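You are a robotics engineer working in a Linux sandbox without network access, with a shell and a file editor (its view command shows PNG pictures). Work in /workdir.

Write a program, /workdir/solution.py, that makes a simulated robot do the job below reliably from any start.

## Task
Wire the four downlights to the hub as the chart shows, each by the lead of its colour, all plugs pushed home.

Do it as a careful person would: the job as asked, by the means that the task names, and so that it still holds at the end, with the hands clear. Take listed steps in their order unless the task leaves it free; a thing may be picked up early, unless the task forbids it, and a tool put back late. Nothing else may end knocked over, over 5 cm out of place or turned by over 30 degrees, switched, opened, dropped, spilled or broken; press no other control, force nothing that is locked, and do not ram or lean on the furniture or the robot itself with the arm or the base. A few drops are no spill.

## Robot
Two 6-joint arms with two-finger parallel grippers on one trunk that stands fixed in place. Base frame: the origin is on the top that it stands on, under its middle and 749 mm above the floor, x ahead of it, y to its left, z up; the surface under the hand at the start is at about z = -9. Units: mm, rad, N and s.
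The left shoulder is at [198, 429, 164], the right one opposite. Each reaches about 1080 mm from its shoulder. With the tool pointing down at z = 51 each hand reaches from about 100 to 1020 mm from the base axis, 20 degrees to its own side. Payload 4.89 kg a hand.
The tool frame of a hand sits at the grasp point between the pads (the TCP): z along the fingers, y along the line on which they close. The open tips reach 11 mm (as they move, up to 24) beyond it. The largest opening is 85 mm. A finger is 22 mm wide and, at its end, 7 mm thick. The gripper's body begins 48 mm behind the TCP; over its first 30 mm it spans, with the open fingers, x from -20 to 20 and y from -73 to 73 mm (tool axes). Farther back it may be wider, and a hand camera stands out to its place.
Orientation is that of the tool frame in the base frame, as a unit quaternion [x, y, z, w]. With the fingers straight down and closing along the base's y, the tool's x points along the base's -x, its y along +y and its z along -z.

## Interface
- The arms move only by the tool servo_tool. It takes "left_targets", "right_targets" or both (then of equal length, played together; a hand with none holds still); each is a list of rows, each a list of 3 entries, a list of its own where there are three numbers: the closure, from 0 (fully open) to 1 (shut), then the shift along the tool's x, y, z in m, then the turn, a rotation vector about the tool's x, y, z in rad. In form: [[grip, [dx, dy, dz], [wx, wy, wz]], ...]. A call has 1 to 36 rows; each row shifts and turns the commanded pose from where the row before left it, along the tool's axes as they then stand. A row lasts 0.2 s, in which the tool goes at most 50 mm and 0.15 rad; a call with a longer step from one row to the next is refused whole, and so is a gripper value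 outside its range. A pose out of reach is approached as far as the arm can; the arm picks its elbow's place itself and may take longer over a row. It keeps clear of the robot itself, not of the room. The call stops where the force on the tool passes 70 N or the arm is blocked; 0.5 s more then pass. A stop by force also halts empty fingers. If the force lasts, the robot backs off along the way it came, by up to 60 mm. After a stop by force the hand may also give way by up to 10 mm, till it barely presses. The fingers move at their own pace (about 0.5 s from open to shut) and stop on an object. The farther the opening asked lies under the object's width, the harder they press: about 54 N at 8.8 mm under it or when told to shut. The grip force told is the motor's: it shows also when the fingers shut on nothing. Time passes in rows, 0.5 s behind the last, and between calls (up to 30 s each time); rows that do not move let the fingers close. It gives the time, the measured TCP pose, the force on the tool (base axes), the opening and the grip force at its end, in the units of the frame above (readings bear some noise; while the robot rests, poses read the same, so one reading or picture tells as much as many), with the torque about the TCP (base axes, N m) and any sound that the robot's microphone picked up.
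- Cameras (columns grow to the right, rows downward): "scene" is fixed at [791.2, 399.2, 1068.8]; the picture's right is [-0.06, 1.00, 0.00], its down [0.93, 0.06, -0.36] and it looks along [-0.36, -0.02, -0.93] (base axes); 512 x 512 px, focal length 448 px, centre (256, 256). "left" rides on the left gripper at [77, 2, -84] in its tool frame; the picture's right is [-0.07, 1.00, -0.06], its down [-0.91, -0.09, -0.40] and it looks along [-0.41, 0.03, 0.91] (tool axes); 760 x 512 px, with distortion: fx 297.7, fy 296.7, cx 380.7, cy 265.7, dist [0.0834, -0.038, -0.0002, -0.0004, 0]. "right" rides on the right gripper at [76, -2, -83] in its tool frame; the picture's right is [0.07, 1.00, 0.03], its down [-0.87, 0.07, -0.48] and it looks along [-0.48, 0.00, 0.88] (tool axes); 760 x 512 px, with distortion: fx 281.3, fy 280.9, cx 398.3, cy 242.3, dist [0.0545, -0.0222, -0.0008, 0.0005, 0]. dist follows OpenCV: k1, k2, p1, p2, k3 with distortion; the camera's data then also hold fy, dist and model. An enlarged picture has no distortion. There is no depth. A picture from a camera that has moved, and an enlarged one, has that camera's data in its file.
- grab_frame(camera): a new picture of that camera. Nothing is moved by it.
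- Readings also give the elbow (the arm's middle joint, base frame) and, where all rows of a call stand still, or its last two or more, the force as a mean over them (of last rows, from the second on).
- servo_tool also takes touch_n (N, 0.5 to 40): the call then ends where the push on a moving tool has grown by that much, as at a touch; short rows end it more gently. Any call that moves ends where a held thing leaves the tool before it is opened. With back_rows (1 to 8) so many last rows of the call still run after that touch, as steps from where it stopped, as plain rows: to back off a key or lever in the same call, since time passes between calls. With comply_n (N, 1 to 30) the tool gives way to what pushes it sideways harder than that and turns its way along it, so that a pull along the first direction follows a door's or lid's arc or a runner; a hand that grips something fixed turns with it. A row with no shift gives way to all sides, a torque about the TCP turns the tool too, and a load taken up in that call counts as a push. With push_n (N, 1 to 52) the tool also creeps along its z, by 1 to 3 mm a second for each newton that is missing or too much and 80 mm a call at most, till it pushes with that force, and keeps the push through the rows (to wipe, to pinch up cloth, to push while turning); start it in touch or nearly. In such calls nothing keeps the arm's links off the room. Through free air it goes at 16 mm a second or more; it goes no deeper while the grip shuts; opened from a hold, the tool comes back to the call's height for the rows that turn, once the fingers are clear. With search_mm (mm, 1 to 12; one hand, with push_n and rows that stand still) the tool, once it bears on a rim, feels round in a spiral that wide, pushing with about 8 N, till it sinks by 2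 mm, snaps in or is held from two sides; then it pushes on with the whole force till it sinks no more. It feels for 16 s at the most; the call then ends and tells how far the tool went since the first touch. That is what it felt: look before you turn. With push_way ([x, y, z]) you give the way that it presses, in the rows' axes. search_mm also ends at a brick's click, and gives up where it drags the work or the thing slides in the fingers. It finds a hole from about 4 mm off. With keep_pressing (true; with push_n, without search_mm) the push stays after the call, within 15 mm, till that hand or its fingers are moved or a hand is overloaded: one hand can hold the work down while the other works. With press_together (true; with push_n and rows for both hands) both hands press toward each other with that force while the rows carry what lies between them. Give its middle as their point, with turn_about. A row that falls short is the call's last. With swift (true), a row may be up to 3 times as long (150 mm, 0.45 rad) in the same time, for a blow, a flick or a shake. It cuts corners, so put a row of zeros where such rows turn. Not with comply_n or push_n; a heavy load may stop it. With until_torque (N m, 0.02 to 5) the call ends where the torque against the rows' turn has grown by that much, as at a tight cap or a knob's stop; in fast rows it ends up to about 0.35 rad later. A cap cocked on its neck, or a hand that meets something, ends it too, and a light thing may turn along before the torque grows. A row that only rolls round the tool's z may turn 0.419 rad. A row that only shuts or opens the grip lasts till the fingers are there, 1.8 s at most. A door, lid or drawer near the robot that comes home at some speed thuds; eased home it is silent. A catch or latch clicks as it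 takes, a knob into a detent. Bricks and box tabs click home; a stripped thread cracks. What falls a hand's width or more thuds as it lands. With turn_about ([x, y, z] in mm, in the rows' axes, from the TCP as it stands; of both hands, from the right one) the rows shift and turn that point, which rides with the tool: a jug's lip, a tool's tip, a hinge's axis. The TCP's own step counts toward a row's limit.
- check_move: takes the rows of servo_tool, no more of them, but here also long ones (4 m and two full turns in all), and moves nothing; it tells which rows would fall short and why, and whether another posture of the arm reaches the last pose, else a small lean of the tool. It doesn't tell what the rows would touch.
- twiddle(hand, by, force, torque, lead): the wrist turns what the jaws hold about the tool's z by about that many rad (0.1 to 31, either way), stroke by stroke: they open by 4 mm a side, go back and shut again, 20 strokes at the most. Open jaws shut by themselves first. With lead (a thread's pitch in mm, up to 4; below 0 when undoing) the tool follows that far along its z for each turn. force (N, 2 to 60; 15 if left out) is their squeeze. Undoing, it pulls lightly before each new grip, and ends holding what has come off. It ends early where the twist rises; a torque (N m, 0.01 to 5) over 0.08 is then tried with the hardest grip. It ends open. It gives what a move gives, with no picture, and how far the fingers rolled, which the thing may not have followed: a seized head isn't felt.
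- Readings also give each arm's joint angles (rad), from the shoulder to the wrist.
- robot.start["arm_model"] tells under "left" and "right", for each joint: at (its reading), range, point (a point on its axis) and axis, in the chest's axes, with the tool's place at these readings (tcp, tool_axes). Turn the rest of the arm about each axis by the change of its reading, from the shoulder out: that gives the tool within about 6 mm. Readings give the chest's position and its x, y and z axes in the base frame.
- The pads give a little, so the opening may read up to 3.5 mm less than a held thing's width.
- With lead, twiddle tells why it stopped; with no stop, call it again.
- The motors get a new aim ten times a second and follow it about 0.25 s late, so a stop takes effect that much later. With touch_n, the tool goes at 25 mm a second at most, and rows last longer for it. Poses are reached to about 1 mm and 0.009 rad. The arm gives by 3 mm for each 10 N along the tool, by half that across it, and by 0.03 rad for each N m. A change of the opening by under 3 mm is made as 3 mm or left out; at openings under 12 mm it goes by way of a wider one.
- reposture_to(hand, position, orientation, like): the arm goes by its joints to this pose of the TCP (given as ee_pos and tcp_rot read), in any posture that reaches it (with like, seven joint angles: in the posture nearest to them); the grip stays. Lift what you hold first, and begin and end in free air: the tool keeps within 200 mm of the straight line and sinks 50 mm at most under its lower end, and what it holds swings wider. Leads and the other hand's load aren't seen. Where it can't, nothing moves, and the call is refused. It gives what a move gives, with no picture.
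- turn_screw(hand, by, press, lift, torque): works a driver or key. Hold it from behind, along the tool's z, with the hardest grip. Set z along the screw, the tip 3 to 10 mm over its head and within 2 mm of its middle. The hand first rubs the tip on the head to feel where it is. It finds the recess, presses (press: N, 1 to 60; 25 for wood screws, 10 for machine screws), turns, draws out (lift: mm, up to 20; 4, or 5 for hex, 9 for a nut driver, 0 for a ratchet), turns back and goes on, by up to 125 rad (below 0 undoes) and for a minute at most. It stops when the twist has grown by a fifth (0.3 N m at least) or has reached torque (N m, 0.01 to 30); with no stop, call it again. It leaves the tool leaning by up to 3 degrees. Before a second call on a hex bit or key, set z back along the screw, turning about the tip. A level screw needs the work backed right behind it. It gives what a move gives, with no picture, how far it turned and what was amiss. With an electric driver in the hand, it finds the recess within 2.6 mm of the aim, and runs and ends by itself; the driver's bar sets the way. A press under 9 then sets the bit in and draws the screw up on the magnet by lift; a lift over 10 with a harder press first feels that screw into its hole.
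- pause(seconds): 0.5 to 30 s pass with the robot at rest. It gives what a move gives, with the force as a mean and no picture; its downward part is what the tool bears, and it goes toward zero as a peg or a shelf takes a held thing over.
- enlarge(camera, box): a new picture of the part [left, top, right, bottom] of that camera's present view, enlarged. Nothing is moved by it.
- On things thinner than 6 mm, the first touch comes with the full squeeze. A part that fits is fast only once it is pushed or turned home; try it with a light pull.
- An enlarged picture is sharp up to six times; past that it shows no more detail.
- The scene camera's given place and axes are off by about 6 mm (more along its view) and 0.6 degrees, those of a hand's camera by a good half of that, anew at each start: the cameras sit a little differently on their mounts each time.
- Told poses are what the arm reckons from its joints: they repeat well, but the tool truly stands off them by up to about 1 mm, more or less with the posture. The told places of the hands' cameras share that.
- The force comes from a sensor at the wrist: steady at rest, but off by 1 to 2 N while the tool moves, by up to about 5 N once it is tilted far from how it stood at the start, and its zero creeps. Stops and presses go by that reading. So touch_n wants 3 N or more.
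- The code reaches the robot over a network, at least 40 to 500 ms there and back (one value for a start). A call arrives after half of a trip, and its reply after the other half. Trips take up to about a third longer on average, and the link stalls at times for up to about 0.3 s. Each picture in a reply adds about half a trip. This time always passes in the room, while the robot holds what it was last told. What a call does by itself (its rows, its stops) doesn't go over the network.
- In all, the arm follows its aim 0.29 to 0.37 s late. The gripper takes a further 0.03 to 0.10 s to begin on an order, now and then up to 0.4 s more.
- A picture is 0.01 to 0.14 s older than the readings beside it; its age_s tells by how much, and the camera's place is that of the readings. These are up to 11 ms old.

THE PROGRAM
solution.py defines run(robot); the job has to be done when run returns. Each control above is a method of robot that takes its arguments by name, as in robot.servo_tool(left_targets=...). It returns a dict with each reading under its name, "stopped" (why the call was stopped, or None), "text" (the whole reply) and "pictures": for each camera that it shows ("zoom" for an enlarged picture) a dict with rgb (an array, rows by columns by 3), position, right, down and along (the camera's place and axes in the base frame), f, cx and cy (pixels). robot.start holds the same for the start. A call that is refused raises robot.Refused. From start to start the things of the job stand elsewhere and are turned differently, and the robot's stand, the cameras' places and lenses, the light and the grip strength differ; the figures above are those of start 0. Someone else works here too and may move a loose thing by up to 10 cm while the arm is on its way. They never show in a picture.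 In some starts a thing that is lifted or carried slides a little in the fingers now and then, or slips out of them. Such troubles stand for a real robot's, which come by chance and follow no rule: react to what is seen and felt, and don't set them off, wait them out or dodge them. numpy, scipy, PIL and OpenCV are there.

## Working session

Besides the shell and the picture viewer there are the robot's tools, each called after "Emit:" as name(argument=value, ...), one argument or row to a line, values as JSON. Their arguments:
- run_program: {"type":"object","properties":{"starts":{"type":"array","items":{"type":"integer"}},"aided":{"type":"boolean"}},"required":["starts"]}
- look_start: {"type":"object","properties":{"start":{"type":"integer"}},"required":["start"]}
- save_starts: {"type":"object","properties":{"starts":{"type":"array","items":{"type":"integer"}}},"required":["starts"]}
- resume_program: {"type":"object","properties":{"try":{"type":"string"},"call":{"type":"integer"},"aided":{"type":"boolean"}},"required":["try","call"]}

Start 0 reads:
clock: 0.0
left_ee_pos: [168.7, 808.2, 256.0]
left_tcp_rot: [0.0, 1.0, 0.0, 0.0]
left_wrist_force: [0.0, 0.0, 0.0]
left_torque: [0.0, 0.0, 0.0]
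left_grip_width: 85.2
left_grip_force: 0.0
left_joint angles: [-1.637, -0.248, 0.0, 2.019, 1.772, 1.571, -1.637]
left_elbow: [74.0, 317.1, 576.0]
right_ee_pos: [473.0, 38.8, 245.5]
right_tcp_rot: [0.0, 1.0, 0.0, 0.0]
right_wrist_force: [0.0, 0.0, 0.0]
right_torque: [0.0, 0.0, 0.0]
right_grip_width: 85.2
right_grip_force: 0.0
right_joint angles: [0.62, 0.286, 0.0, 1.501, 1.787, 1.571, 0.62]
right_elbow: [153.0, -345.0, 572.2]
chest position: [-0.1, 0.2, 163.9]
chest axes: [[1.0, -0.0003, 0.0], [0.0003, 1.0, 0.0], [0.0, 0.0, 1.0]]
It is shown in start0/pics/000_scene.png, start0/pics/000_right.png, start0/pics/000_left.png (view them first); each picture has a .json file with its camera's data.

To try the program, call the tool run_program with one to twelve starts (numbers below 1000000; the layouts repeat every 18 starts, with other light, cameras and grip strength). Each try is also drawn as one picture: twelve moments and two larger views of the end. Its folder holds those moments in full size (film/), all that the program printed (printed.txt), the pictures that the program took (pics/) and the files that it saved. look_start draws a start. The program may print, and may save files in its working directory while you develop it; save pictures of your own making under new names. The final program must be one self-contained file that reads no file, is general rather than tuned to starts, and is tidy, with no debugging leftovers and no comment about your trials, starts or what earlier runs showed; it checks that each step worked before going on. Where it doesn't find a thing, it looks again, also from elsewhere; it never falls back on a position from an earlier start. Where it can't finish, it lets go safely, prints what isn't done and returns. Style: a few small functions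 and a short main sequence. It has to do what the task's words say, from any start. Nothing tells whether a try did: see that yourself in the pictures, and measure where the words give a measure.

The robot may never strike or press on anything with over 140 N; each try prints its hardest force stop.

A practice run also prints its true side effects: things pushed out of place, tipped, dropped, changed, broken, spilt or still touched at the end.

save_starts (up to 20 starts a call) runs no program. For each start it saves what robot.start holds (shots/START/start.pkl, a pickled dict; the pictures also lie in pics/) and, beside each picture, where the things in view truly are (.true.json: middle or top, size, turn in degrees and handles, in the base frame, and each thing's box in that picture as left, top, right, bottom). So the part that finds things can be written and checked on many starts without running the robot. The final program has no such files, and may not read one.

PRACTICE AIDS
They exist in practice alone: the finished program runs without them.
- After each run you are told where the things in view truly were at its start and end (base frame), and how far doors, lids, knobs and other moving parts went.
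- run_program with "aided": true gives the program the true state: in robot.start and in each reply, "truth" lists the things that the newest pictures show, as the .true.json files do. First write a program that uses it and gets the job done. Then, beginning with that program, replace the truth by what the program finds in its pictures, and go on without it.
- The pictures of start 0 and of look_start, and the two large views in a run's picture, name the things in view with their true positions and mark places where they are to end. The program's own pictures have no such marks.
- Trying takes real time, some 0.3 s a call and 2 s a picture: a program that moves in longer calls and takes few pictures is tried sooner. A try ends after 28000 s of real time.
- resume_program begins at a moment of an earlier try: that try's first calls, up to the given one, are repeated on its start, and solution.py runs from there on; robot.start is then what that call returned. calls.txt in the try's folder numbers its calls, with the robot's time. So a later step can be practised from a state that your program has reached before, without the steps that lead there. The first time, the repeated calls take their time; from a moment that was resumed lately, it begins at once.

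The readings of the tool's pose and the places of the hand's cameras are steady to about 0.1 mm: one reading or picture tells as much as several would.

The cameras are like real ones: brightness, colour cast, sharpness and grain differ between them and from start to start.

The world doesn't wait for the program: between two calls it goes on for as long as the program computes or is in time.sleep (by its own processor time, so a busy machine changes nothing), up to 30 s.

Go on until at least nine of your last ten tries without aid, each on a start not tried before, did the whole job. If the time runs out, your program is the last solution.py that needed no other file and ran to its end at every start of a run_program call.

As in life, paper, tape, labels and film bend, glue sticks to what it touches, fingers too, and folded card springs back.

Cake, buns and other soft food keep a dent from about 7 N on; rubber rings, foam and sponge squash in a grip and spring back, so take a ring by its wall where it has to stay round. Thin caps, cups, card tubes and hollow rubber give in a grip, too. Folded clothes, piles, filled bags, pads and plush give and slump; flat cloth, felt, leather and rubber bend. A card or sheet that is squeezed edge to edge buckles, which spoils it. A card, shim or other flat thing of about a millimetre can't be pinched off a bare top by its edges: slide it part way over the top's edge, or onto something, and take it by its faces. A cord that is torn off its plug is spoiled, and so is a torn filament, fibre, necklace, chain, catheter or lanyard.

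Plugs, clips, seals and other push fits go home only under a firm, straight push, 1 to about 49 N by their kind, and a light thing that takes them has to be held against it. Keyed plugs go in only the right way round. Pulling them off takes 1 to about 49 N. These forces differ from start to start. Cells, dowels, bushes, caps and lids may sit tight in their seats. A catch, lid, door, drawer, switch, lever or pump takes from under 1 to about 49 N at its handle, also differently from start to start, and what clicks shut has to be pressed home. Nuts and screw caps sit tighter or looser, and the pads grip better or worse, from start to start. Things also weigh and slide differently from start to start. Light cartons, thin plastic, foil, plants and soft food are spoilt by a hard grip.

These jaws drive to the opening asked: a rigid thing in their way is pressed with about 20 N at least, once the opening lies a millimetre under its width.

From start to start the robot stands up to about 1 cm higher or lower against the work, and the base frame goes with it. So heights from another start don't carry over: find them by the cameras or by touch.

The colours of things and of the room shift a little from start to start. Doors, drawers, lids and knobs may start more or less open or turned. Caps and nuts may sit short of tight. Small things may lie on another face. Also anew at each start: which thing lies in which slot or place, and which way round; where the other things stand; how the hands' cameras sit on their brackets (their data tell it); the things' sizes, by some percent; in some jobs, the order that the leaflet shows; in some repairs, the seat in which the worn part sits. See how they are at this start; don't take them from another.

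```bash
cd /workdir; ls -laR . | head -50; cat start0/pics/*.json; nproc; free -g; python3 -c "import cv2, scipy, numpy; print(cv2.__version__, scipy.__version__, numpy.__version__)"
```

```text
.:
total 16
drwxr-xr-x  4 agent agent 4096 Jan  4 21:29 .
drwxr-xr-x 22 root  root  4096 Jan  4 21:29 ..
drwxr-xr-x  2 agent agent 4096 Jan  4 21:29 pics
drwxr-xr-x  3 agent agent 4096 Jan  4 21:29 start0

./pics:
total 8
drwxr-xr-x 2 agent agent 4096 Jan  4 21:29 .
drwxr-xr-x 4 agent agent 4096 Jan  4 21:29 ..

./start0:
total 12
drwxr-xr-x 3 agent agent 4096 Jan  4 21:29 .
drwxr-xr-x 4 agent agent 4096 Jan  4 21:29 ..
drwxr-xr-x 2 agent agent 4096 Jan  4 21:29 pics

./start0/pics:
total 1708
drwxr-xr-x 2 agent agent   4096 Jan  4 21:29 .
drwxr-xr-x 3 agent agent   4096 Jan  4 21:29 ..
-rw-r--r-- 1 agent agent    273 Jan  1  1970 000_left.json
-rw-r--r-- 1 agent agent 604455 Jan  1  1970 000_left.png
-rw-r--r-- 1 agent agent    274 Jan  1  1970 000_right.json
-rw-r--r-- 1 agent agent 605308 Jan  1  1970 000_right.png
-rw-r--r-- 1 agent agent    195 Jan  1  1970 000_scene.json
-rw-r--r-- 1 agent agent 515665 Jan  1  1970 000_scene.png
{"position": [90.4, 809.9, 340.0], "right": [0.0714, 0.9955, 0.0615], "down": [0.9105, -0.0903, 0.4034], "along": [0.4071, 0.0271, -0.9129], "f": 297.7, "cx": 380.7, "cy": 265.7, "fy": 296.7, "dist": [0.0834, -0.038, -0.0002, -0.0004, 0], "model": "radial", "age_s": 0.047}{"position": [397.5, 37.0, 329.1], "right": [-0.0647, 0.9975, -0.0304], "down": [0.8745, 0.0713, 0.4798], "along": [0.4808, 0.0044, -0.8768], "f": 281.3, "cx": 398.3, "cy": 242.3, "fy": 280.9, "dist": [0.0545, -0.0222, -0.0008, 0.0005, 0], "model": "radial", "age_s": 0.032}{"position": [791.2, 399.2, 1068.8], "right": [-0.0644, 0.9979, 0.0], "down": [0.9311, 0.0601, -0.3598], "along":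 [-0.3591, -0.0232, -0.933], "f": 447.7, "cx": 256.0, "cy": 256.0, "age_s": 0.072}2
               total        used        free      shared  buff/cache   available
Mem:               3           0           3           0           0           3
Swap:              0           0           0
4.12.0 1.16.1 2.3.5
```

View /workdir/start0/pics/000_scene.png

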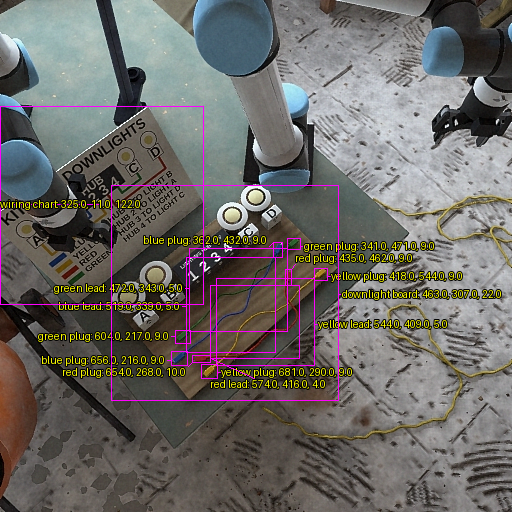

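View /workdir/start0/pics/000_right.png

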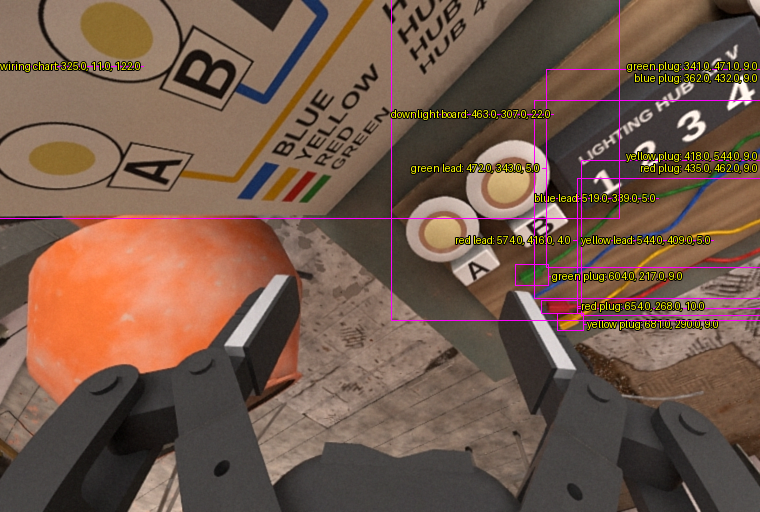

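View /workdir/start0/pics/000_left.png

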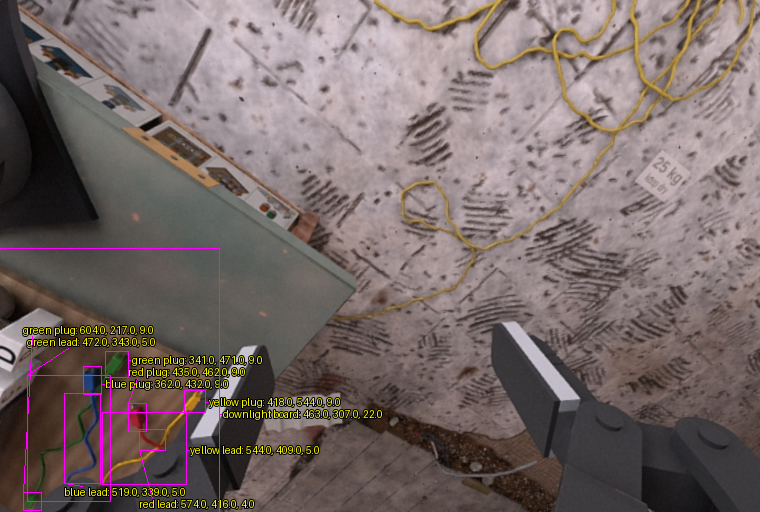

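Emit:
save_starts(
  starts=[0,1,2,3,4,5,6,7,8,9,10,11,12,13,14,15,16,17],
)

```text
shots/0: start.pkl, pics/000_scene.true.json, pics/000_right.true.json, pics/000_left.true.json
shots/1: start.pkl, pics/000_scene.true.json, pics/000_right.true.json, pics/000_left.true.json
shots/2: start.pkl, pics/000_scene.true.json, pics/000_right.true.json, pics/000_left.true.json
shots/3: start.pkl, pics/000_scene.true.json, pics/000_right.true.json, pics/000_left.true.json
shots/4: start.pkl, pics/000_scene.true.json, pics/000_right.true.json, pics/000_left.true.json
shots/5: start.pkl, pics/000_scene.true.json, pics/000_right.true.json, pics/000_left.true.json
shots/6: start.pkl, pics/000_scene.true.json, pics/000_right.true.json, pics/000_left.true.json
shots/7: start.pkl, pics/000_scene.true.json, pics/000_right.true.json, pics/000_left.true.json
shots/8: start.pkl, pics/000_scene.true.json, pics/000_right.true.json, pics/000_left.true.json
shots/9: start.pkl, pics/000_scene.true.json, pics/000_right.true.json, pics/000_left.true.json
shots/10: start.pkl, pics/000_scene.true.json, pics/000_right.true.json, pics/000_left.true.json
shots/11: start.pkl, pics/000_scene.true.json, pics/000_right.true.json, pics/000_left.true.json
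shots/12: start.pkl, pics/000_scene.true.json, pics/000_right.true.json, pics/000_left.true.json
shots/13: start.pkl, pics/000_scene.true.json, pics/000_right.true.json, pics/000_left.true.json
shots/14: start.pkl, pics/000_scene.true.json, pics/000_right.true.json, pics/000_left.true.json
shots/15: start.pkl, pics/000_scene.true.json, pics/000_right.true.json, pics/000_left.true.json
shots/16: start.pkl, pics/000_scene.true.json, pics/000_right.true.json, pics/000_left.true.json
shots/17: start.pkl, pics/000_scene.true.json, pics/000_right.true.json, pics/000_left.true.json
```

```bash
cd /workdir; mkdir -p v; python3 -c "
import pickle, numpy as np
from PIL import Image
for g in range(3):
    ims=[pickle.load(open(f'shots/{i}/start.pkl','rb'))['pictures']['scene']['rgb'] for i in range(6*g,6*g+6)]
    Image.fromarray(np.vstack([np.hstack(ims[:3]),np.hstack(ims[3:])]).astype('uint8')).save(f'v/sc{g}.png')
"
```

```text
(no output)
```

View /workdir/v/sc0.png

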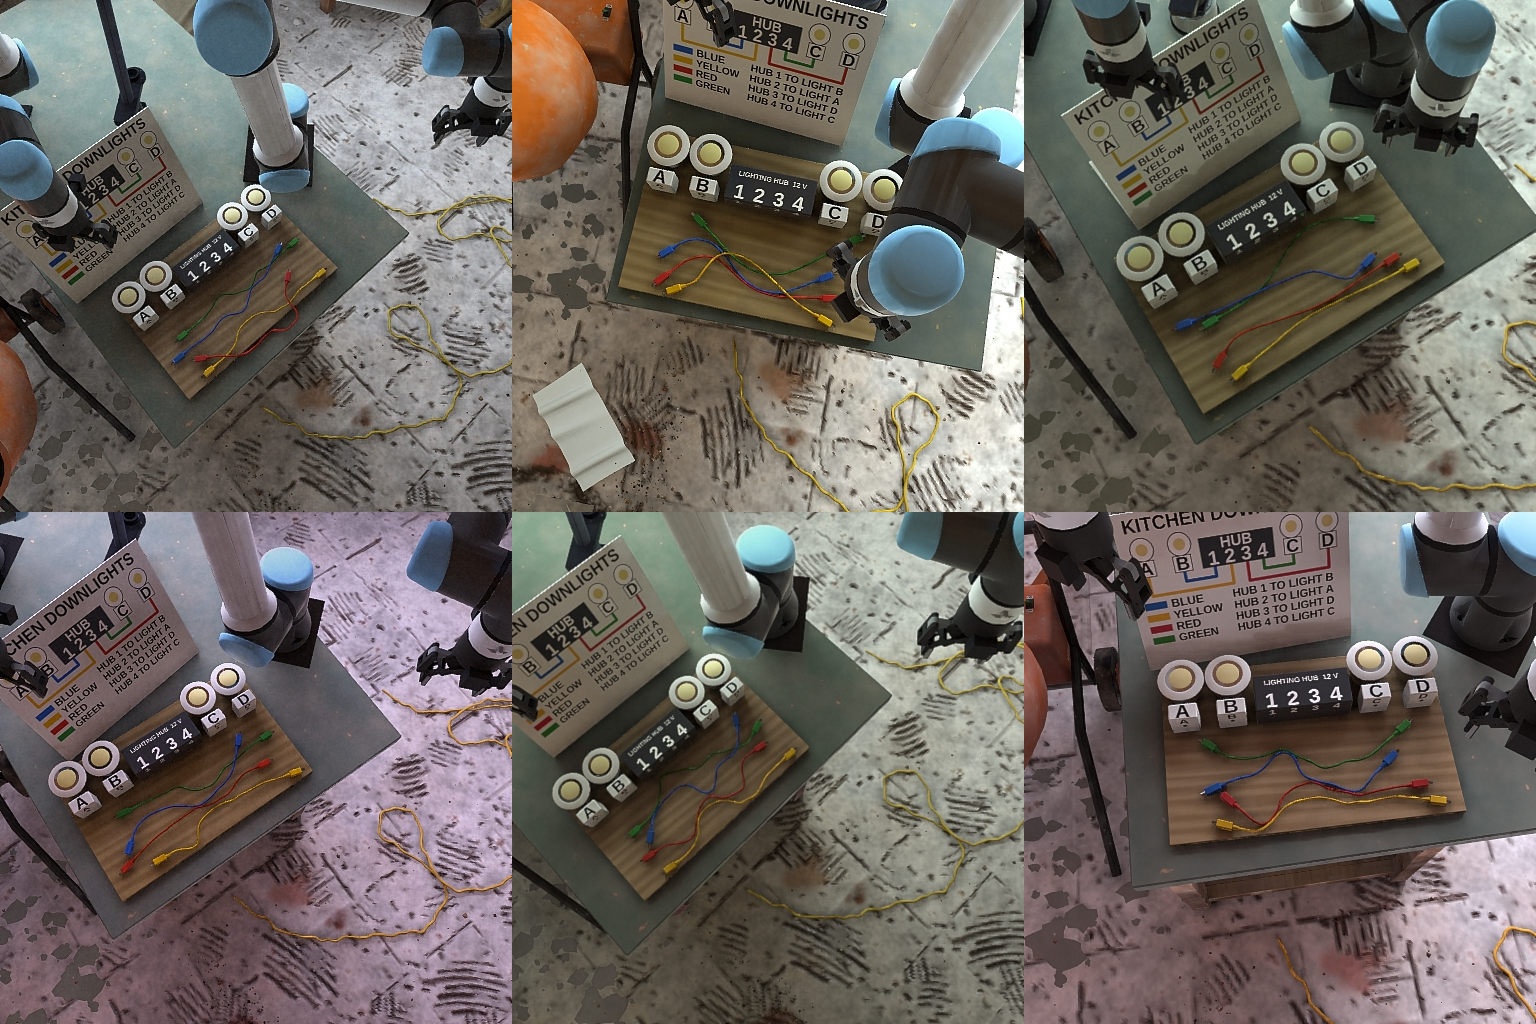

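View /workdir/v/sc1.png

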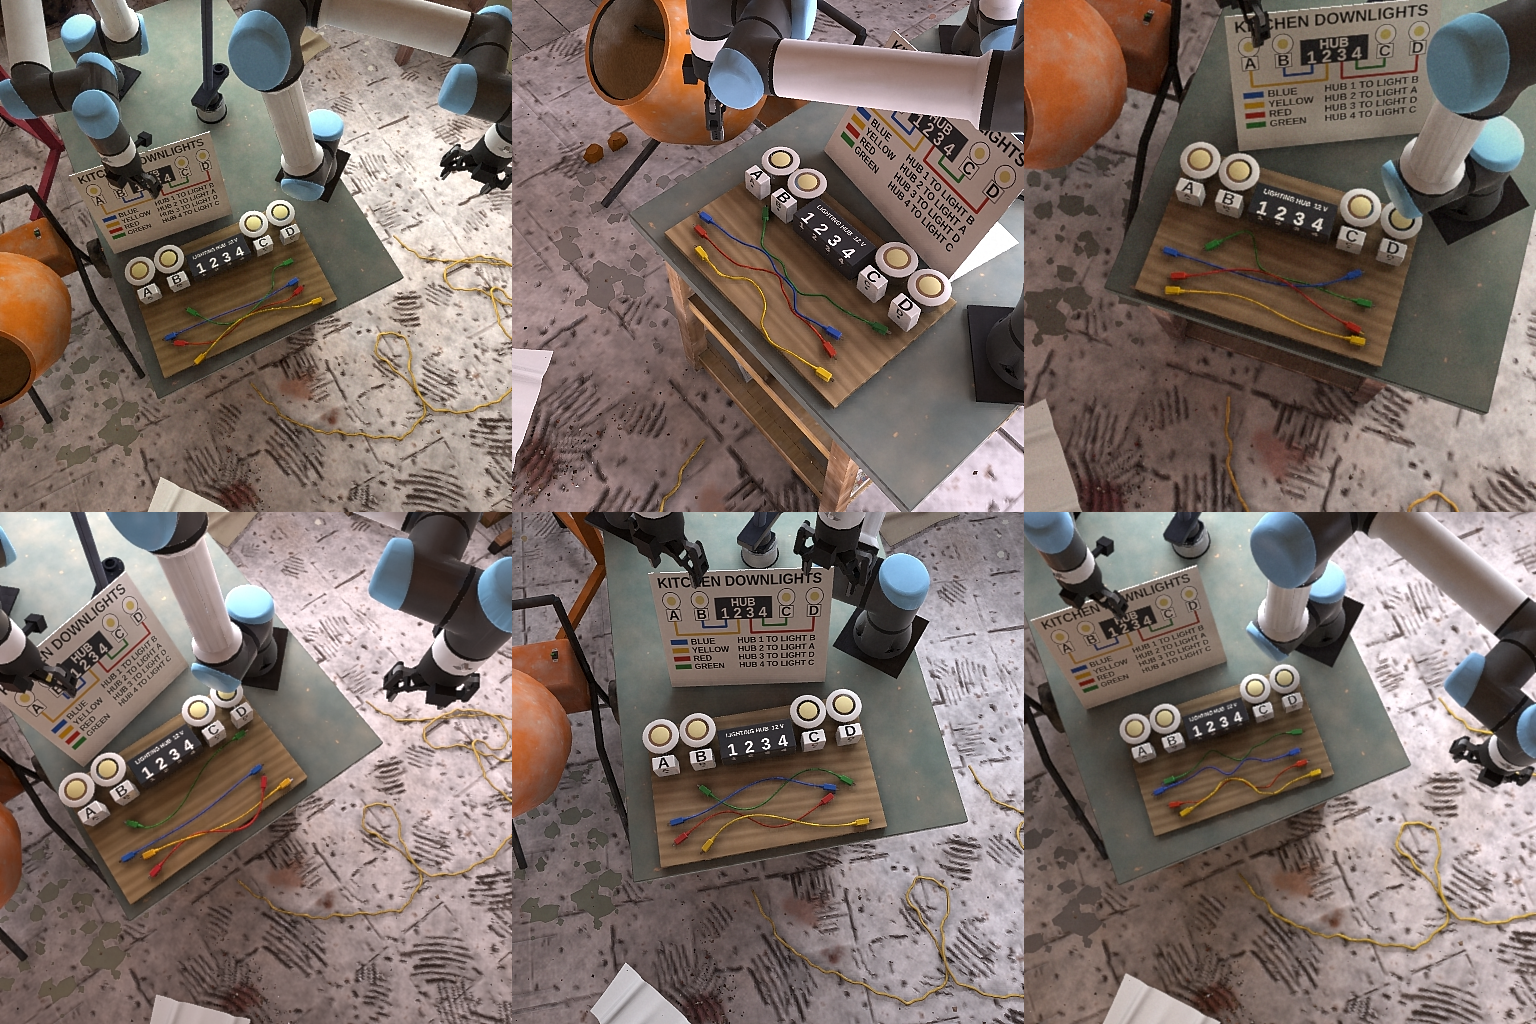

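View /workdir/v/sc2.png

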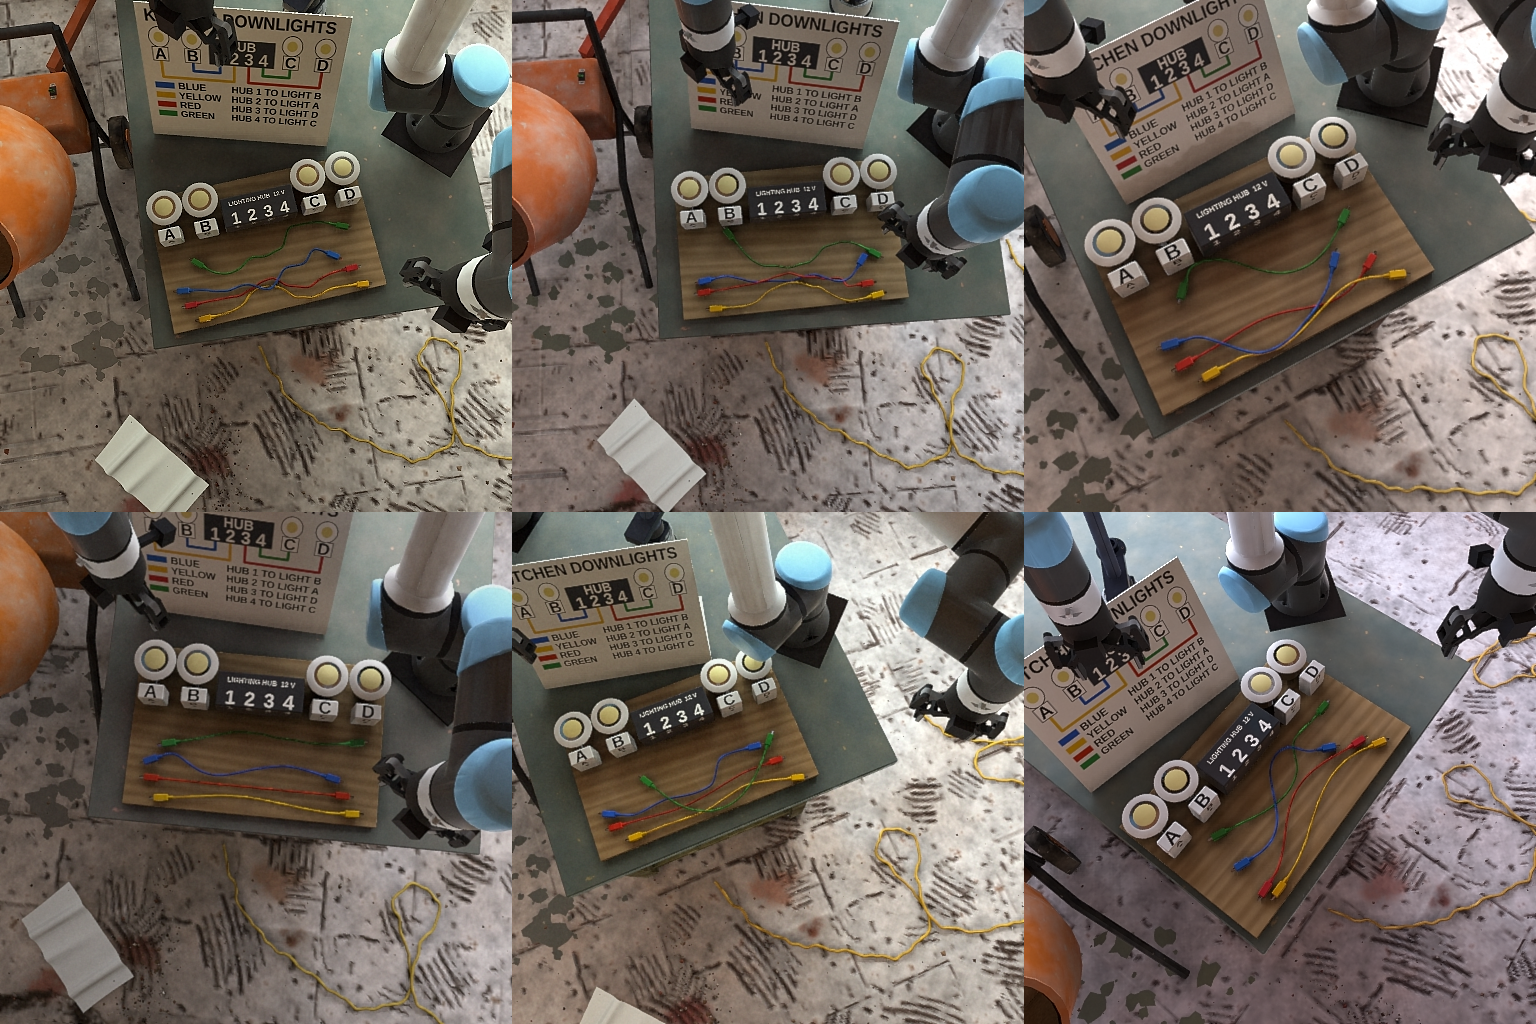

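```bash
cd /workdir; python3 -c "
import pickle, json, numpy as np
for i in range(18):
    s=pickle.load(open(f'shots/{i}/start.pkl','rb'))
    t=json.load(open(f'shots/{i}/pics/000_scene.true.json'))['things']
    print(i, 'L',s['left_ee_pos'],s['left_tcp_rot'],'R',s['right_ee_pos'],s['right_tcp_rot'],'chest',s['chest position'], 'cam',s['pictures']['scene']['position'],s['pictures']['scene']['f'])
    print('    ',s['left_joint angles'],s['right_joint angles'], s['arm_model']['left']['point'][0], s['arm_model']['right']['point'][0])
    for x in t:
        if 'lead' not in x['name'] and 'plug' not in x['name']: print('    ',x['name'],x['centre'],x['size'],x['yaw'],x['foot_top_z'])
    print('    ',[ (x['size'],x['tilt']) for x in t if 'plug' in x['name']][:3])
    for h in ('left','right'):
        p=s['pictures'][h]; print('      ',h,p['position']-s[h+'_ee_pos'],p['along'],p['f'],p['rgb'].shape, p.get('model'))
"
```

```text
0 L [168.7, 808.2, 256.0] [0.0, 1.0, 0.0, 0.0] R [473.0, 38.8, 245.5] [0.0, 1.0, 0.0, 0.0] chest [-0.1, 0.2, 163.9] cam [ 791.2  399.2 1068.8] 447.7
     [-1.637, -0.248, 0.0, 2.019, 1.772, 1.571, -1.637] [0.62, 0.286, 0.0, 1.501, 1.787, 1.571, 0.62] [60.0, 420.0, 0.0] [60.0, -420.0, 0.0]
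     wiring chart [325.0, 11.0, 122.0] [416.0, 191.0, 263.0] 138.0 [-9.0, 254.0]
     downlight board [463.0, 307.0, 22.0] [487.0, 315.0, 63.0] 136.0 [-9.0, 54.0]
     [([12.0, 12.0, 45.0], 90), ([12.0, 12.0, 45.0], 90), ([12.0, 12.0, 45.0], 90)]
       left [-78.3   1.7  84. ] [ 0.4071  0.0271 -0.9129] 297.7 (512, 760, 3) radial
       right [-75.5  -1.8  83.6] [ 0.4808  0.0044 -0.8768] 281.3 (512, 760, 3) radial
1 L [436.6, 494.1, 326.2] [0.0, 1.0, 0.0, 0.0] R [387.7, 21.2, 348.0] [0.0, 1.0, 0.0, 0.0] chest [-0.1, 0.1, 163.9] cam [ 575.3  459.1 1040.7] 494.4
     [-0.552, -0.316, 0.0, 1.887, 1.571, 1.571, -0.552] [0.686, 0.098, 0.0, 1.466, 1.562, 1.571, 0.686] [60.0, 420.0, 0.0] [60.0, -420.0, 0.0]
     wiring chart [272.0, 10.0, 120.0] [409.0, 187.0, 258.0] 130.0 [-9.0, 249.0]
     downlight board [467.0, 290.0, 26.0] [545.0, 353.0, 71.0] 134.0 [-9.0, 62.0]
     [([14.0, 14.0, 51.0], 90), ([14.0, 14.0, 51.0], 90), ([14.0, 14.0, 51.0], 90)]
       left [-81.2  -3.5  82.3] [ 0.354  -0.0532 -0.9338] 252.8 (512, 760, 3) radial
       right [-80.8  -4.3  82.4] [ 0.4021 -0.0398 -0.9147] 214.5 (512, 760, 3) radial
2 L [402.9, 480.6, 336.2] [0.001, 1.0, 0.001, 0.0] R [386.7, 37.7, 319.9] [0.0, 1.0, 0.001, 0.0] chest [0.0, 0.1, 164.0] cam [ 915.9  373.6 1305.4] 703.4
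     [-0.569, -0.412, 0.0, 1.92, 1.508, 1.573, -0.571] [0.71, 0.127, 0.0, 1.503, 1.632, 1.571, 0.71] [60.0, 420.0, 0.0] [60.0, -420.0, 0.0]
     wiring chart [296.0, 67.0, 120.0] [407.0, 186.0, 257.0] 137.0 [-9.0, 248.0]
     downlight board [524.0, 282.0, 26.0] [542.0, 351.0, 70.0] 132.0 [-9.0, 61.0]
     [([14.0, 14.0, 51.0], 90), ([14.0, 14.0, 51.0], 90), ([14.0, 14.0, 51.0], 90)]
       left [-77.1   3.   79.4] [ 0.3971 -0.0544 -0.9162] 220.7 (512, 760, 3) radial
       right [-74.9  -4.   82.4] [ 0.4324 -0.0311 -0.9011] 268.0 (512, 760, 3) radial
3 L [290.0, 766.1, 286.5] [0.0, 1.0, 0.0, 0.0] R [474.4, 12.7, 280.2] [0.0, 1.0, 0.0, 0.0] chest [-0.1, 0.0, 164.0] cam [ 733.7  515.5 1016.6] 455.6
     [-1.312, -0.227, 0.0, 1.923, 1.698, 1.571, -1.312] [0.581, 0.227, 0.0, 1.487, 1.716, 1.571, 0.581] [60.0, 420.0, 0.0] [60.0, -420.0, 0.0]
     wiring chart [307.0, 47.0, 130.0] [415.0, 190.0, 262.0] 148.0 [-1.0, 261.0]
     downlight board [503.0, 286.0, 32.0] [509.0, 329.0, 66.0] 139.0 [-1.0, 65.0]
     [([13.0, 13.0, 47.0], 90), ([13.0, 13.0, 47.0], 90), ([13.0, 13.0, 47.0], 90)]
       left [-76.2   3.8  80.8] [ 0.4667  0.0591 -0.8825] 265.7 (512, 760, 3) radial
       right [-78.5   5.6  86. ] [ 0.3879  0.0114 -0.9216] 201.2 (512, 760, 3) radial
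4 L [288.5, 765.1, 287.1] [0.0, 1.0, 0.0, 0.0] R [473.2, 38.7, 286.3] [0.0, 1.0, 0.0, 0.0] chest [0.0, -0.1, 164.1] cam [ 694.7  506.1 1005.8] 476.5
     [-1.316, -0.23, 0.0, 1.925, 1.695, 1.571, -1.316] [0.62, 0.269, 0.0, 1.417, 1.688, 1.571, 0.62] [60.0, 420.0, 0.0] [60.0, -420.0, 0.0]
     wiring chart [269.0, 56.0, 122.0] [395.0, 181.0, 249.0] 139.0 [-2.0, 247.0]
     downlight board [475.0, 285.0, 28.0] [474.0, 306.0, 61.0] 140.0 [-2.0, 59.0]
     [([12.0, 12.0, 44.0], 90), ([12.0, 12.0, 44.0], 87), ([12.0, 12.0, 44.0], 90)]
       left [-84.4   1.   82.5] [ 0.3692 -0.0333 -0.9287] 207.2 (512, 760, 3) radial
       right [-83.   -4.1  84.8] [ 0.4868  0.0448 -0.8724] 241.5 (512, 760, 3) radial
5 L [474.7, 508.8, 304.1] [0.001, 1.0, 0.0, 0.0] R [560.4, -23.9, 339.1] [0.0, 1.0, 0.0, 0.0] chest [-0.1, 0.0, 163.9] cam [860.7 409.1 949.4] 577.8
     [-0.532, -0.208, 0.0, 1.866, 1.656, 1.571, -0.534] [0.459, 0.316, 0.0, 1.22, 1.538, 1.571, 0.457] [60.0, 420.0, 0.0] [60.0, -420.0, 0.0]
     wiring chart [298.0, 2.0, 123.0] [390.0, 179.0, 246.0] 132.0 [0.0, 246.0]
     downlight board [472.0, 241.0, 32.0] [505.0, 327.0, 65.0] 127.0 [0.0, 65.0]
     [([13.0, 13.0, 47.0], 90), ([13.0, 13.0, 47.0], 90), ([13.0, 13.0, 47.0], 88)]
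       left [-84.2  -3.1  80.4] [ 0.3811 -0.0653 -0.9222] 261.8 (512, 760, 3) radial
       right [-81.3   3.3  86.9] [ 0.3838  0.0605 -0.9214] 295.0 (512, 760, 3) radial
6 L [155.0, 795.8, 321.1] [0.001, 1.0, 0.0, 0.0] R [468.6, 75.5, 247.2] [0.0, 1.0, 0.0, 0.0] chest [0.2, -0.0, 164.0] cam [ 782.   567.7 1097.7] 378.2
     [-1.677, -0.307, 0.0, 1.894, 1.587, 1.571, -1.679] [0.672, 0.344, 0.0, 1.419, 1.763, 1.571, 0.672] [60.0, 420.0, 0.0] [60.0, -420.0, 0.0]
     wiring chart [410.0, 55.0, 116.0] [389.0, 179.0, 246.0] 137.0 [-7.0, 239.0]
     downlight board [543.0, 354.0, 27.0] [540.0, 349.0, 70.0] 140.0 [-7.0, 62.0]
     [([14.0, 14.0, 50.0], 90), ([14.0, 14.0, 50.0], 90), ([14.0, 14.0, 50.0], 90)]
       left [-80.1   5.2  82.4] [ 0.3754  0.0563 -0.9251] 245.8 (512, 760, 3) radial
       right [-81.5   0.2  86.5] [ 0.4524 -0.0457 -0.8906] 310.5 (512, 760, 3) radial
7 L [634.6, 134.4, 272.1] [0.0, 1.0, 0.0, 0.0] R [653.2, -281.2, 271.2] [0.0, 1.0, 0.001, -0.001] chest [0.0, 0.1, 164.0] cam [ 478.4 1033.7 1145.5] 703.4
     [0.251, 0.333, 0.0, 1.37, 1.703, 1.571, 0.251] [0.007, 0.257, 0.0, 1.473, 1.728, 1.569, 0.009] [60.0, 420.0, 0.0] [60.0, -420.0, 0.0]
     downlight board [469.0, 259.0, 23.0] [497.0, 322.0, 64.0] 135.0 [-9.0, 55.0]
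     wiring chart [242.0, 53.0, 123.0] [417.0, 191.0, 264.0] 126.0 [-9.0, 255.0]
     [([13.0, 13.0, 46.0], 90), ([13.0, 13.0, 46.0], 90), ([13.0, 13.0, 46.0], 90)]
       left [-84.4   5.   82. ] [ 0.4375 -0.0234 -0.8989] 242.9 (512, 760, 3) radial
       right [-79.8   1.6  86.9] [ 0.4082  0.0542 -0.9113] 228.3 (512, 760, 3) radial
8 L [207.4, 917.7, 283.9] [0.0, 1.0, 0.0, 0.0] R [385.0, 50.3, 308.6] [0.0, 1.0, 0.0, 0.001] chest [-0.0, 0.0, 164.0] cam [ 686.1  792.3 1376.8] 703.4
     [-1.543, 0.035, 0.0, 1.696, 1.731, 1.571, -1.545] [0.73, 0.154, 0.0, 1.503, 1.656, 1.573, 0.73] [60.0, 420.0, 0.0] [60.0, -420.0, 0.0]
     wiring chart [227.0, 111.0, 132.0] [417.0, 191.0, 263.0] 160.0 [0.0, 263.0]
     downlight board [476.0, 378.0, 33.0] [515.0, 333.0, 67.0] 136.0 [0.0, 66.0]
     [([13.0, 13.0, 48.0], 90), ([13.0, 13.0, 48.0], 90), ([13.0, 13.0, 48.0], 90)]
       left [-84.1  -6.   79.9] [ 0.4112 -0.028  -0.9111] 257.9 (512, 760, 3) radial
       right [-74.9  -3.2  83.2] [ 0.4195 -0.0664 -0.9053] 236.4 (512, 760, 3) radial
9 L [309.0, 780.7, 335.9] [0.001, 1.0, 0.0, 0.0] R [382.5, 66.6, 281.3] [0.001, 1.0, 0.0, 0.0] chest [0.1, -0.1, 163.9] cam [679.6 545.8 991.4] 386.6
     [-1.278, -0.176, 0.0, 1.759, 1.583, 1.571, -1.279] [0.754, 0.19, 0.0, 1.529, 1.719, 1.569, 0.754] [60.0, 420.0, 0.0] [60.0, -420.0, 0.0]
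     wiring chart [251.0, 64.0, 122.0] [407.0, 186.0, 257.0] 149.0 [-6.0, 250.0]
     downlight board [472.0, 319.0, 29.0] [542.0, 351.0, 70.0] 136.0 [-6.0, 64.0]
     [([14.0, 14.0, 50.0], 90), ([14.0, 14.0, 50.0], 90), ([14.0, 14.0, 50.0], 90)]
       left [-84.4  -4.2  83.1] [ 0.4193 -0.0136 -0.9077] 198.7 (512, 760, 3) radial
       right [-78.9   2.2  86.3] [ 0.4679  0.0048 -0.8837] 269.0 (512, 760, 3) radial
10 L [238.1, 307.1, 328.5] [0.0, 1.0, 0.001, 0.001] R [384.1, 57.2, 347.8] [-0.001, 1.0, 0.0, 0.0] chest [0.1, -0.0, 164.1] cam [ 796.1  505.6 1005.1] 428.8
     [-0.12, -0.822, 0.0, 2.089, 1.271, 1.573, -0.122] [0.74, 0.162, 0.0, 1.391, 1.555, 1.571, 0.738] [60.0, 420.0, 0.0] [60.0, -420.0, 0.0]
     wiring chart [296.0, 141.0, 126.0] [399.0, 183.0, 252.0] 123.0 [0.0, 252.0]
     downlight board [568.0, 351.0, 34.0] [533.0, 345.0, 69.0] 131.0 [0.0, 69.0]
     [([14.0, 14.0, 50.0], 90), ([14.0, 14.0, 50.0], 90), ([14.0, 14.0, 50.0], 90)]
       left [-81.8  -4.1  83.6] [ 0.3682  0.05   -0.9284] 302.0 (512, 760, 3) radial
       right [-84.3   3.5  85.7] [ 0.3635 -0.0421 -0.9306] 220.8 (512, 760, 3) radial
11 L [350.2, 895.5, 340.6] [0.0, 1.0, 0.0, 0.0] R [383.9, 56.7, 336.6] [-0.001, 1.0, 0.0, 0.001] chest [-0.0, -0.1, 164.2] cam [ 716.9  651.4 1411. ] 565.0
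     [-1.265, 0.115, 0.0, 1.466, 1.581, 1.571, -1.265] [0.74, 0.161, 0.0, 1.422, 1.585, 1.571, 0.738] [60.0, 420.0, 0.0] [60.0, -420.0, 0.0]
     wiring chart [350.0, 57.0, 121.0] [394.0, 181.0, 249.0] 137.0 [-4.0, 245.0]
     downlight board [484.0, 368.0, 27.0] [478.0, 309.0, 62.0] 136.0 [-4.0, 58.0]
     [([12.0, 12.0, 44.0], 90), ([12.0, 12.0, 44.0], 90), ([12.0, 12.0, 44.0], 89)]
       left [-79.    4.9  79.4] [ 0.4636 -0.0498 -0.8846] 348.4 (512, 760, 3) radial
       right [-84.   -4.5  83.9] [ 0.4377 -0.0151 -0.899 ] 230.4 (512, 760, 3) radial
12 L [516.4, 530.8, 334.7] [0.0, 1.0, 0.0, 0.0] R [388.9, 0.8, 356.1] [0.0, 1.0, 0.0, 0.0] chest [0.1, 0.2, 163.8] cam [ 709.2  325.6 1019.5] 453.1
     [-0.529, -0.099, 0.0, 1.695, 1.597, 1.571, -0.529] [0.654, 0.059, 0.0, 1.485, 1.545, 1.571, 0.654] [60.0, 420.0, 0.0] [60.0, -420.0, 0.0]
     wiring chart [280.0, 8.0, 127.0] [410.0, 188.0, 259.0] 120.0 [-3.0, 257.0]
     downlight board [533.0, 241.0, 29.0] [485.0, 314.0, 63.0] 137.0 [-3.0, 60.0]
     [([12.0, 12.0, 45.0], 90), ([12.0, 12.0, 45.0], 90), ([12.0, 12.0, 45.0], 90)]
       left [-79.6  -2.6  85.6] [ 0.3896  0.0102 -0.921 ] 224.1 (512, 760, 3) radial
       right [-82.1  -5.2  86.3] [ 0.5051 -0.0465 -0.8618] 309.7 (512, 760, 3) radial
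13 L [464.4, 483.5, 270.6] [0.0, 1.0, 0.0, 0.0] R [473.3, 39.9, 261.3] [-0.001, 1.0, -0.001, 0.0] chest [-0.0, -0.0, 164.0] cam [ 725.   397.1 1017.2] 444.9
     [-0.49, -0.237, 0.0, 1.974, 1.737, 1.571, -0.489] [0.621, 0.281, 0.0, 1.466, 1.747, 1.573, 0.62] [60.0, 420.0, 0.0] [60.0, -420.0, 0.0]
     wiring chart [316.0, 59.0, 128.0] [412.0, 189.0, 260.0] 127.0 [-2.0, 258.0]
     downlight board [546.0, 301.0, 30.0] [508.0, 329.0, 66.0] 140.0 [-2.0, 63.0]
     [([13.0, 13.0, 47.0], 90), ([13.0, 13.0, 47.0], 86), ([13.0, 13.0, 47.0], 90)]
       left [-81.1  -1.8  80.3] [ 0.4663 -0.023  -0.8843] 203.5 (512, 760, 3) radial
       right [-75.1  -0.2  81.4] [ 0.4554 -0.0403 -0.8894] 242.6 (512, 760, 3) radial
14 L [410.2, 548.5, 285.5] [0.0, 1.0, 0.0, 0.0] R [474.5, 1.4, 267.4] [-0.001, 1.0, 0.0, 0.001] chest [0.0, 0.1, 164.0] cam [839.5 379.5 965.1] 549.5
     [-0.719, -0.34, 0.0, 2.005, 1.665, 1.571, -0.719] [0.565, 0.213, 0.0, 1.538, 1.751, 1.573, 0.564] [60.0, 420.0, 0.0] [60.0, -420.0, 0.0]
     wiring chart [285.0, 51.0, 116.0] [389.0, 179.0, 246.0] 138.0 [-7.0, 239.0]
     downlight board [523.0, 262.0, 29.0] [547.0, 354.0, 71.0] 134.0 [-7.0, 64.0]
     [([14.0, 14.0, 51.0], 90), ([14.0, 14.0, 51.0], 90), ([14.0, 14.0, 51.0], 90)]
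       left [-84.3   0.6  80.5] [ 0.5086 -0.0245 -0.8606] 293.7 (512, 760, 3) radial
       right [-78.7  -4.5  80.7] [ 0.4379 -0.021  -0.8988] 256.6 (512, 760, 3) radial
15 L [411.7, 510.6, 324.1] [-0.001, 1.0, 0.001, -0.001] R [474.6, 6.6, 274.2] [0.0, 1.0, 0.0, 0.0] chest [-0.1, -0.1, 164.0] cam [ 588.4  381.  1029.4] 512.5
     [-0.628, -0.372, 0.0, 1.927, 1.555, 1.573, -0.627] [0.572, 0.22, 0.0, 1.511, 1.73, 1.571, 0.574] [60.0, 420.0, 0.0] [60.0, -420.0, 0.0]
     wiring chart [243.0, -10.0, 115.0] [390.0, 179.0, 247.0] 127.0 [-8.0, 238.0]
     downlight board [453.0, 249.0, 25.0] [513.0, 332.0, 66.0] 130.0 [-8.0, 58.0]
     [([13.0, 13.0, 48.0], 90), ([13.0, 13.0, 48.0], 90), ([13.0, 13.0, 48.0], 90)]
       left [-82.8   3.3  85.9] [ 0.4777 -0.011  -0.8784] 253.7 (512, 760, 3) radial
       right [-84.1  -2.5  85.3] [ 0.3578 -0.0371 -0.9331] 227.3 (512, 760, 3) radial
16 L [306.0, 778.4, 271.2] [0.0, 1.0, 0.0, 0.0] R [474.5, 0.6, 275.4] [0.0, 1.0, 0.0, 0.0] chest [0.1, -0.1, 164.0] cam [ 678.8  600.9 1064.6] 477.8
     [-1.283, -0.171, 0.0, 1.92, 1.751, 1.571, -1.283] [0.564, 0.209, 0.0, 1.522, 1.73, 1.571, 0.564] [60.0, 420.0, 0.0] [60.0, -420.0, 0.0]
     wiring chart [277.0, 49.0, 124.0] [404.0, 185.0, 255.0] 123.0 [-3.0, 252.0]
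     downlight board [471.0, 309.0, 30.0] [518.0, 335.0, 67.0] 135.0 [-3.0, 64.0]
     [([13.0, 13.0, 48.0], 90), ([13.0, 13.0, 48.0], 90), ([13.0, 13.0, 48.0], 90)]
       left [-80.   -1.2  84.4] [ 0.5007  0.0138 -0.8655] 259.6 (512, 760, 3) radial
       right [-75.3  -1.   82.5] [ 0.3639 -0.0588 -0.9297] 187.1 (512, 760, 3) radial
17 L [519.0, 574.8, 346.8] [0.001, 1.0, 0.0, 0.0] R [388.6, 10.4, 300.9] [0.0, 1.0, 0.0, 0.0] chest [-0.1, -0.1, 164.1] cam [895.5 175.7 990.8] 493.5
     [-0.606, -0.063, 0.0, 1.632, 1.569, 1.571, -0.607] [0.668, 0.082, 0.0, 1.602, 1.684, 1.571, 0.668] [60.0, 420.0, 0.0] [60.0, -420.0, 0.0]
     wiring chart [288.0, -2.0, 129.0] [412.0, 189.0, 261.0] 119.0 [-1.0, 260.0]
     downlight board [525.0, 239.0, 35.0] [549.0, 355.0, 71.0] 129.0 [-1.0, 70.0]
     [([14.0, 14.0, 51.0], 90), ([14.0, 14.0, 51.0], 90), ([14.0, 14.0, 51.0], 90)]
       left [-80.9   0.6  82.2] [ 0.4035 -0.0389 -0.9141] 186.1 (512, 760, 3) radial
       right [-81.5   1.9  86. ] [ 0.4411 -0.0374 -0.8968] 222.8 (512, 760, 3) radial
```

Emit:
save_starts(
  starts=[18,19,20,21,22,23,1000,2001,30002,400003,55555,999999],
)

```text
shots/18: start.pkl, pics/000_scene.true.json, pics/000_right.true.json, pics/000_left.true.json
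shots/19: start.pkl, pics/000_scene.true.json, pics/000_right.true.json, pics/000_left.true.json
shots/20: start.pkl, pics/000_scene.true.json, pics/000_right.true.json, pics/000_left.true.json
shots/21: start.pkl, pics/000_scene.true.json, pics/000_right.true.json, pics/000_left.true.json
shots/22: start.pkl, pics/000_scene.true.json, pics/000_right.true.json, pics/000_left.true.json
shots/23: start.pkl, pics/000_scene.true.json, pics/000_right.true.json, pics/000_left.true.json
shots/1000: start.pkl, pics/000_scene.true.json, pics/000_right.true.json, pics/000_left.true.json
shots/2001: start.pkl, pics/000_scene.true.json, pics/000_right.true.json, pics/000_left.true.json
shots/30002: start.pkl, pics/000_scene.true.json, pics/000_right.true.json, pics/000_left.true.json
shots/400003: start.pkl, pics/000_scene.true.json, pics/000_right.true.json, pics/000_left.true.json
shots/55555: start.pkl, pics/000_scene.true.json, pics/000_right.true.json, pics/000_left.true.json
shots/999999: start.pkl, pics/000_scene.true.json, pics/000_right.true.json, pics/000_left.true.json
```

```bash
cd /workdir; python3 -c "
import pickle, json, numpy as np
from PIL import Image
L=[18, 19, 20, 21, 22, 23, 1000, 2001, 30002, 400003, 55555, 999999]
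ims=[np.array(Image.fromarray(pickle.load(open(f'shots/{i}/start.pkl','rb'))['pictures']['scene']['rgb'].astype('uint8')).resize((400,400),Image.LANCZOS)) for i in L]
Image.fromarray(np.vstack([np.hstack(ims[:4]),np.hstack(ims[4:8]),np.hstack(ims[8:])]).astype('uint8')).save(f'v/sc3.png')
for i in L:
    s=pickle.load(open(f'shots/{i}/start.pkl','rb'))
    t=json.load(open(f'shots/{i}/pics/000_scene.true.json'))['things']
    print(i,i%18, 'L',s['left_ee_pos'],'R',s['right_ee_pos'], 'cam',s['pictures']['scene']['position'],s['pictures']['scene']['f'],s['pictures']['left']['f'],s['pictures']['right']['f'])
    for x in t:
        if 'lead' not in x['name'] and 'plug' not in x['name']: print('    ',x['name'],x['centre'],x['size'],x['yaw'],x['foot_top_z'])
"
```

```text
18 0 L [318.3, 791.4, 291.7] R [469.8, 63.2, 283.1] cam [ 702.8  551.3 1062.1] 441.5 208.1 231.5
     wiring chart [325.0, 11.0, 122.0] [416.0, 191.0, 263.0] 138.0 [-9.0, 254.0]
     downlight board [463.0, 307.0, 22.0] [487.0, 315.0, 63.0] 136.0 [-9.0, 54.0]
19 1 L [312.3, 785.4, 324.7] R [466.9, 86.5, 325.6] cam [ 482.3  735.7 1058.3] 639.4 203.8 279.4
     wiring chart [272.0, 10.0, 120.0] [409.0, 187.0, 258.0] 130.0 [-9.0, 249.0]
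     downlight board [467.0, 290.0, 26.0] [545.0, 353.0, 71.0] 134.0 [-9.0, 62.0]
20 2 L [359.5, 514.6, 303.4] R [472.8, 44.1, 246.1] cam [798.1 482.6 970. ] 518.4 182.8 225.6
     wiring chart [296.0, 67.0, 120.0] [407.0, 186.0, 257.0] 137.0 [-9.0, 248.0]
     downlight board [524.0, 282.0, 26.0] [542.0, 351.0, 70.0] 132.0 [-9.0, 61.0]
21 3 L [304.1, 776.5, 348.4] R [472.9, 39.1, 273.1] cam [ 487.5  611.8 1031. ] 572.4 254.6 291.9
     wiring chart [307.0, 47.0, 130.0] [415.0, 190.0, 262.0] 148.0 [-1.0, 261.0]
     downlight board [503.0, 286.0, 32.0] [509.0, 329.0, 66.0] 139.0 [-1.0, 65.0]
22 4 L [444.7, 491.4, 298.9] R [386.1, 42.7, 308.5] cam [ 810.3  511.8 1281.2] 703.4 268.6 199.6
     wiring chart [269.0, 56.0, 122.0] [395.0, 181.0, 249.0] 139.0 [-2.0, 247.0]
     downlight board [475.0, 285.0, 28.0] [474.0, 306.0, 61.0] 140.0 [-2.0, 59.0]
23 5 L [498.4, 599.0, 306.6] R [474.8, 9.5, 271.7] cam [750.3 575.3 970.5] 603.3 193.3 247.4
     wiring chart [298.0, 2.0, 123.0] [390.0, 179.0, 246.0] 132.0 [0.0, 246.0]
     downlight board [472.0, 241.0, 32.0] [505.0, 327.0, 65.0] 127.0 [0.0, 65.0]
1000 10 L [250.2, 296.9, 320.7] R [384.6, 56.2, 342.4] cam [836.7 465.8 998. ] 442.2 206.1 233.9
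     wiring chart [296.0, 141.0, 126.0] [399.0, 183.0, 252.0] 123.0 [0.0, 252.0]
     downlight board [568.0, 351.0, 34.0] [533.0, 345.0, 69.0] 131.0 [0.0, 69.0]
2001 3 L [302.5, 775.2, 296.8] R [474.3, 16.7, 322.5] cam [ 522.6  616.  1046.5] 555.1 306.5 232.9
     wiring chart [307.0, 47.0, 130.0] [415.0, 190.0, 262.0] 148.0 [-1.0, 261.0]
     downlight board [503.0, 286.0, 32.0] [509.0, 329.0, 66.0] 139.0 [-1.0, 65.0]
30002 14 L [489.2, 556.3, 273.5] R [472.7, 43.3, 268.8] cam [843.  348.  979.3] 625.4 270.4 241.8
     wiring chart [285.0, 51.0, 116.0] [389.0, 179.0, 246.0] 138.0 [-7.0, 239.0]
     downlight board [523.0, 262.0, 29.0] [547.0, 354.0, 71.0] 134.0 [-7.0, 64.0]
400003 7 L [634.9, 135.0, 271.9] R [653.4, -281.9, 271.5] cam [429.8 713.  939.2] 537.4 212.6 224.9
     downlight board [469.0, 259.0, 23.0] [497.0, 322.0, 64.0] 135.0 [-9.0, 55.0]
     wiring chart [242.0, 53.0, 123.0] [417.0, 191.0, 264.0] 126.0 [-9.0, 255.0]
55555 7 L [277.7, 271.7, 300.2] R [653.6, -281.3, 271.5] cam [594.8 778.5 911.9] 617.6 303.1 211.7
     wiring chart [242.0, 53.0, 123.0] [417.0, 191.0, 264.0] 126.0 [-9.0, 255.0]
     downlight board [469.0, 259.0, 23.0] [497.0, 322.0, 64.0] 135.0 [-9.0, 55.0]
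999999 9 L [315.5, 787.3, 301.0] R [384.5, 55.2, 296.2] cam [ 609.9  734.8 1332.6] 703.4 274.5 205.0
     wiring chart [251.0, 64.0, 122.0] [407.0, 186.0, 257.0] 149.0 [-6.0, 250.0]
     downlight board [472.0, 319.0, 29.0] [542.0, 351.0, 70.0] 136.0 [-6.0, 64.0]
```

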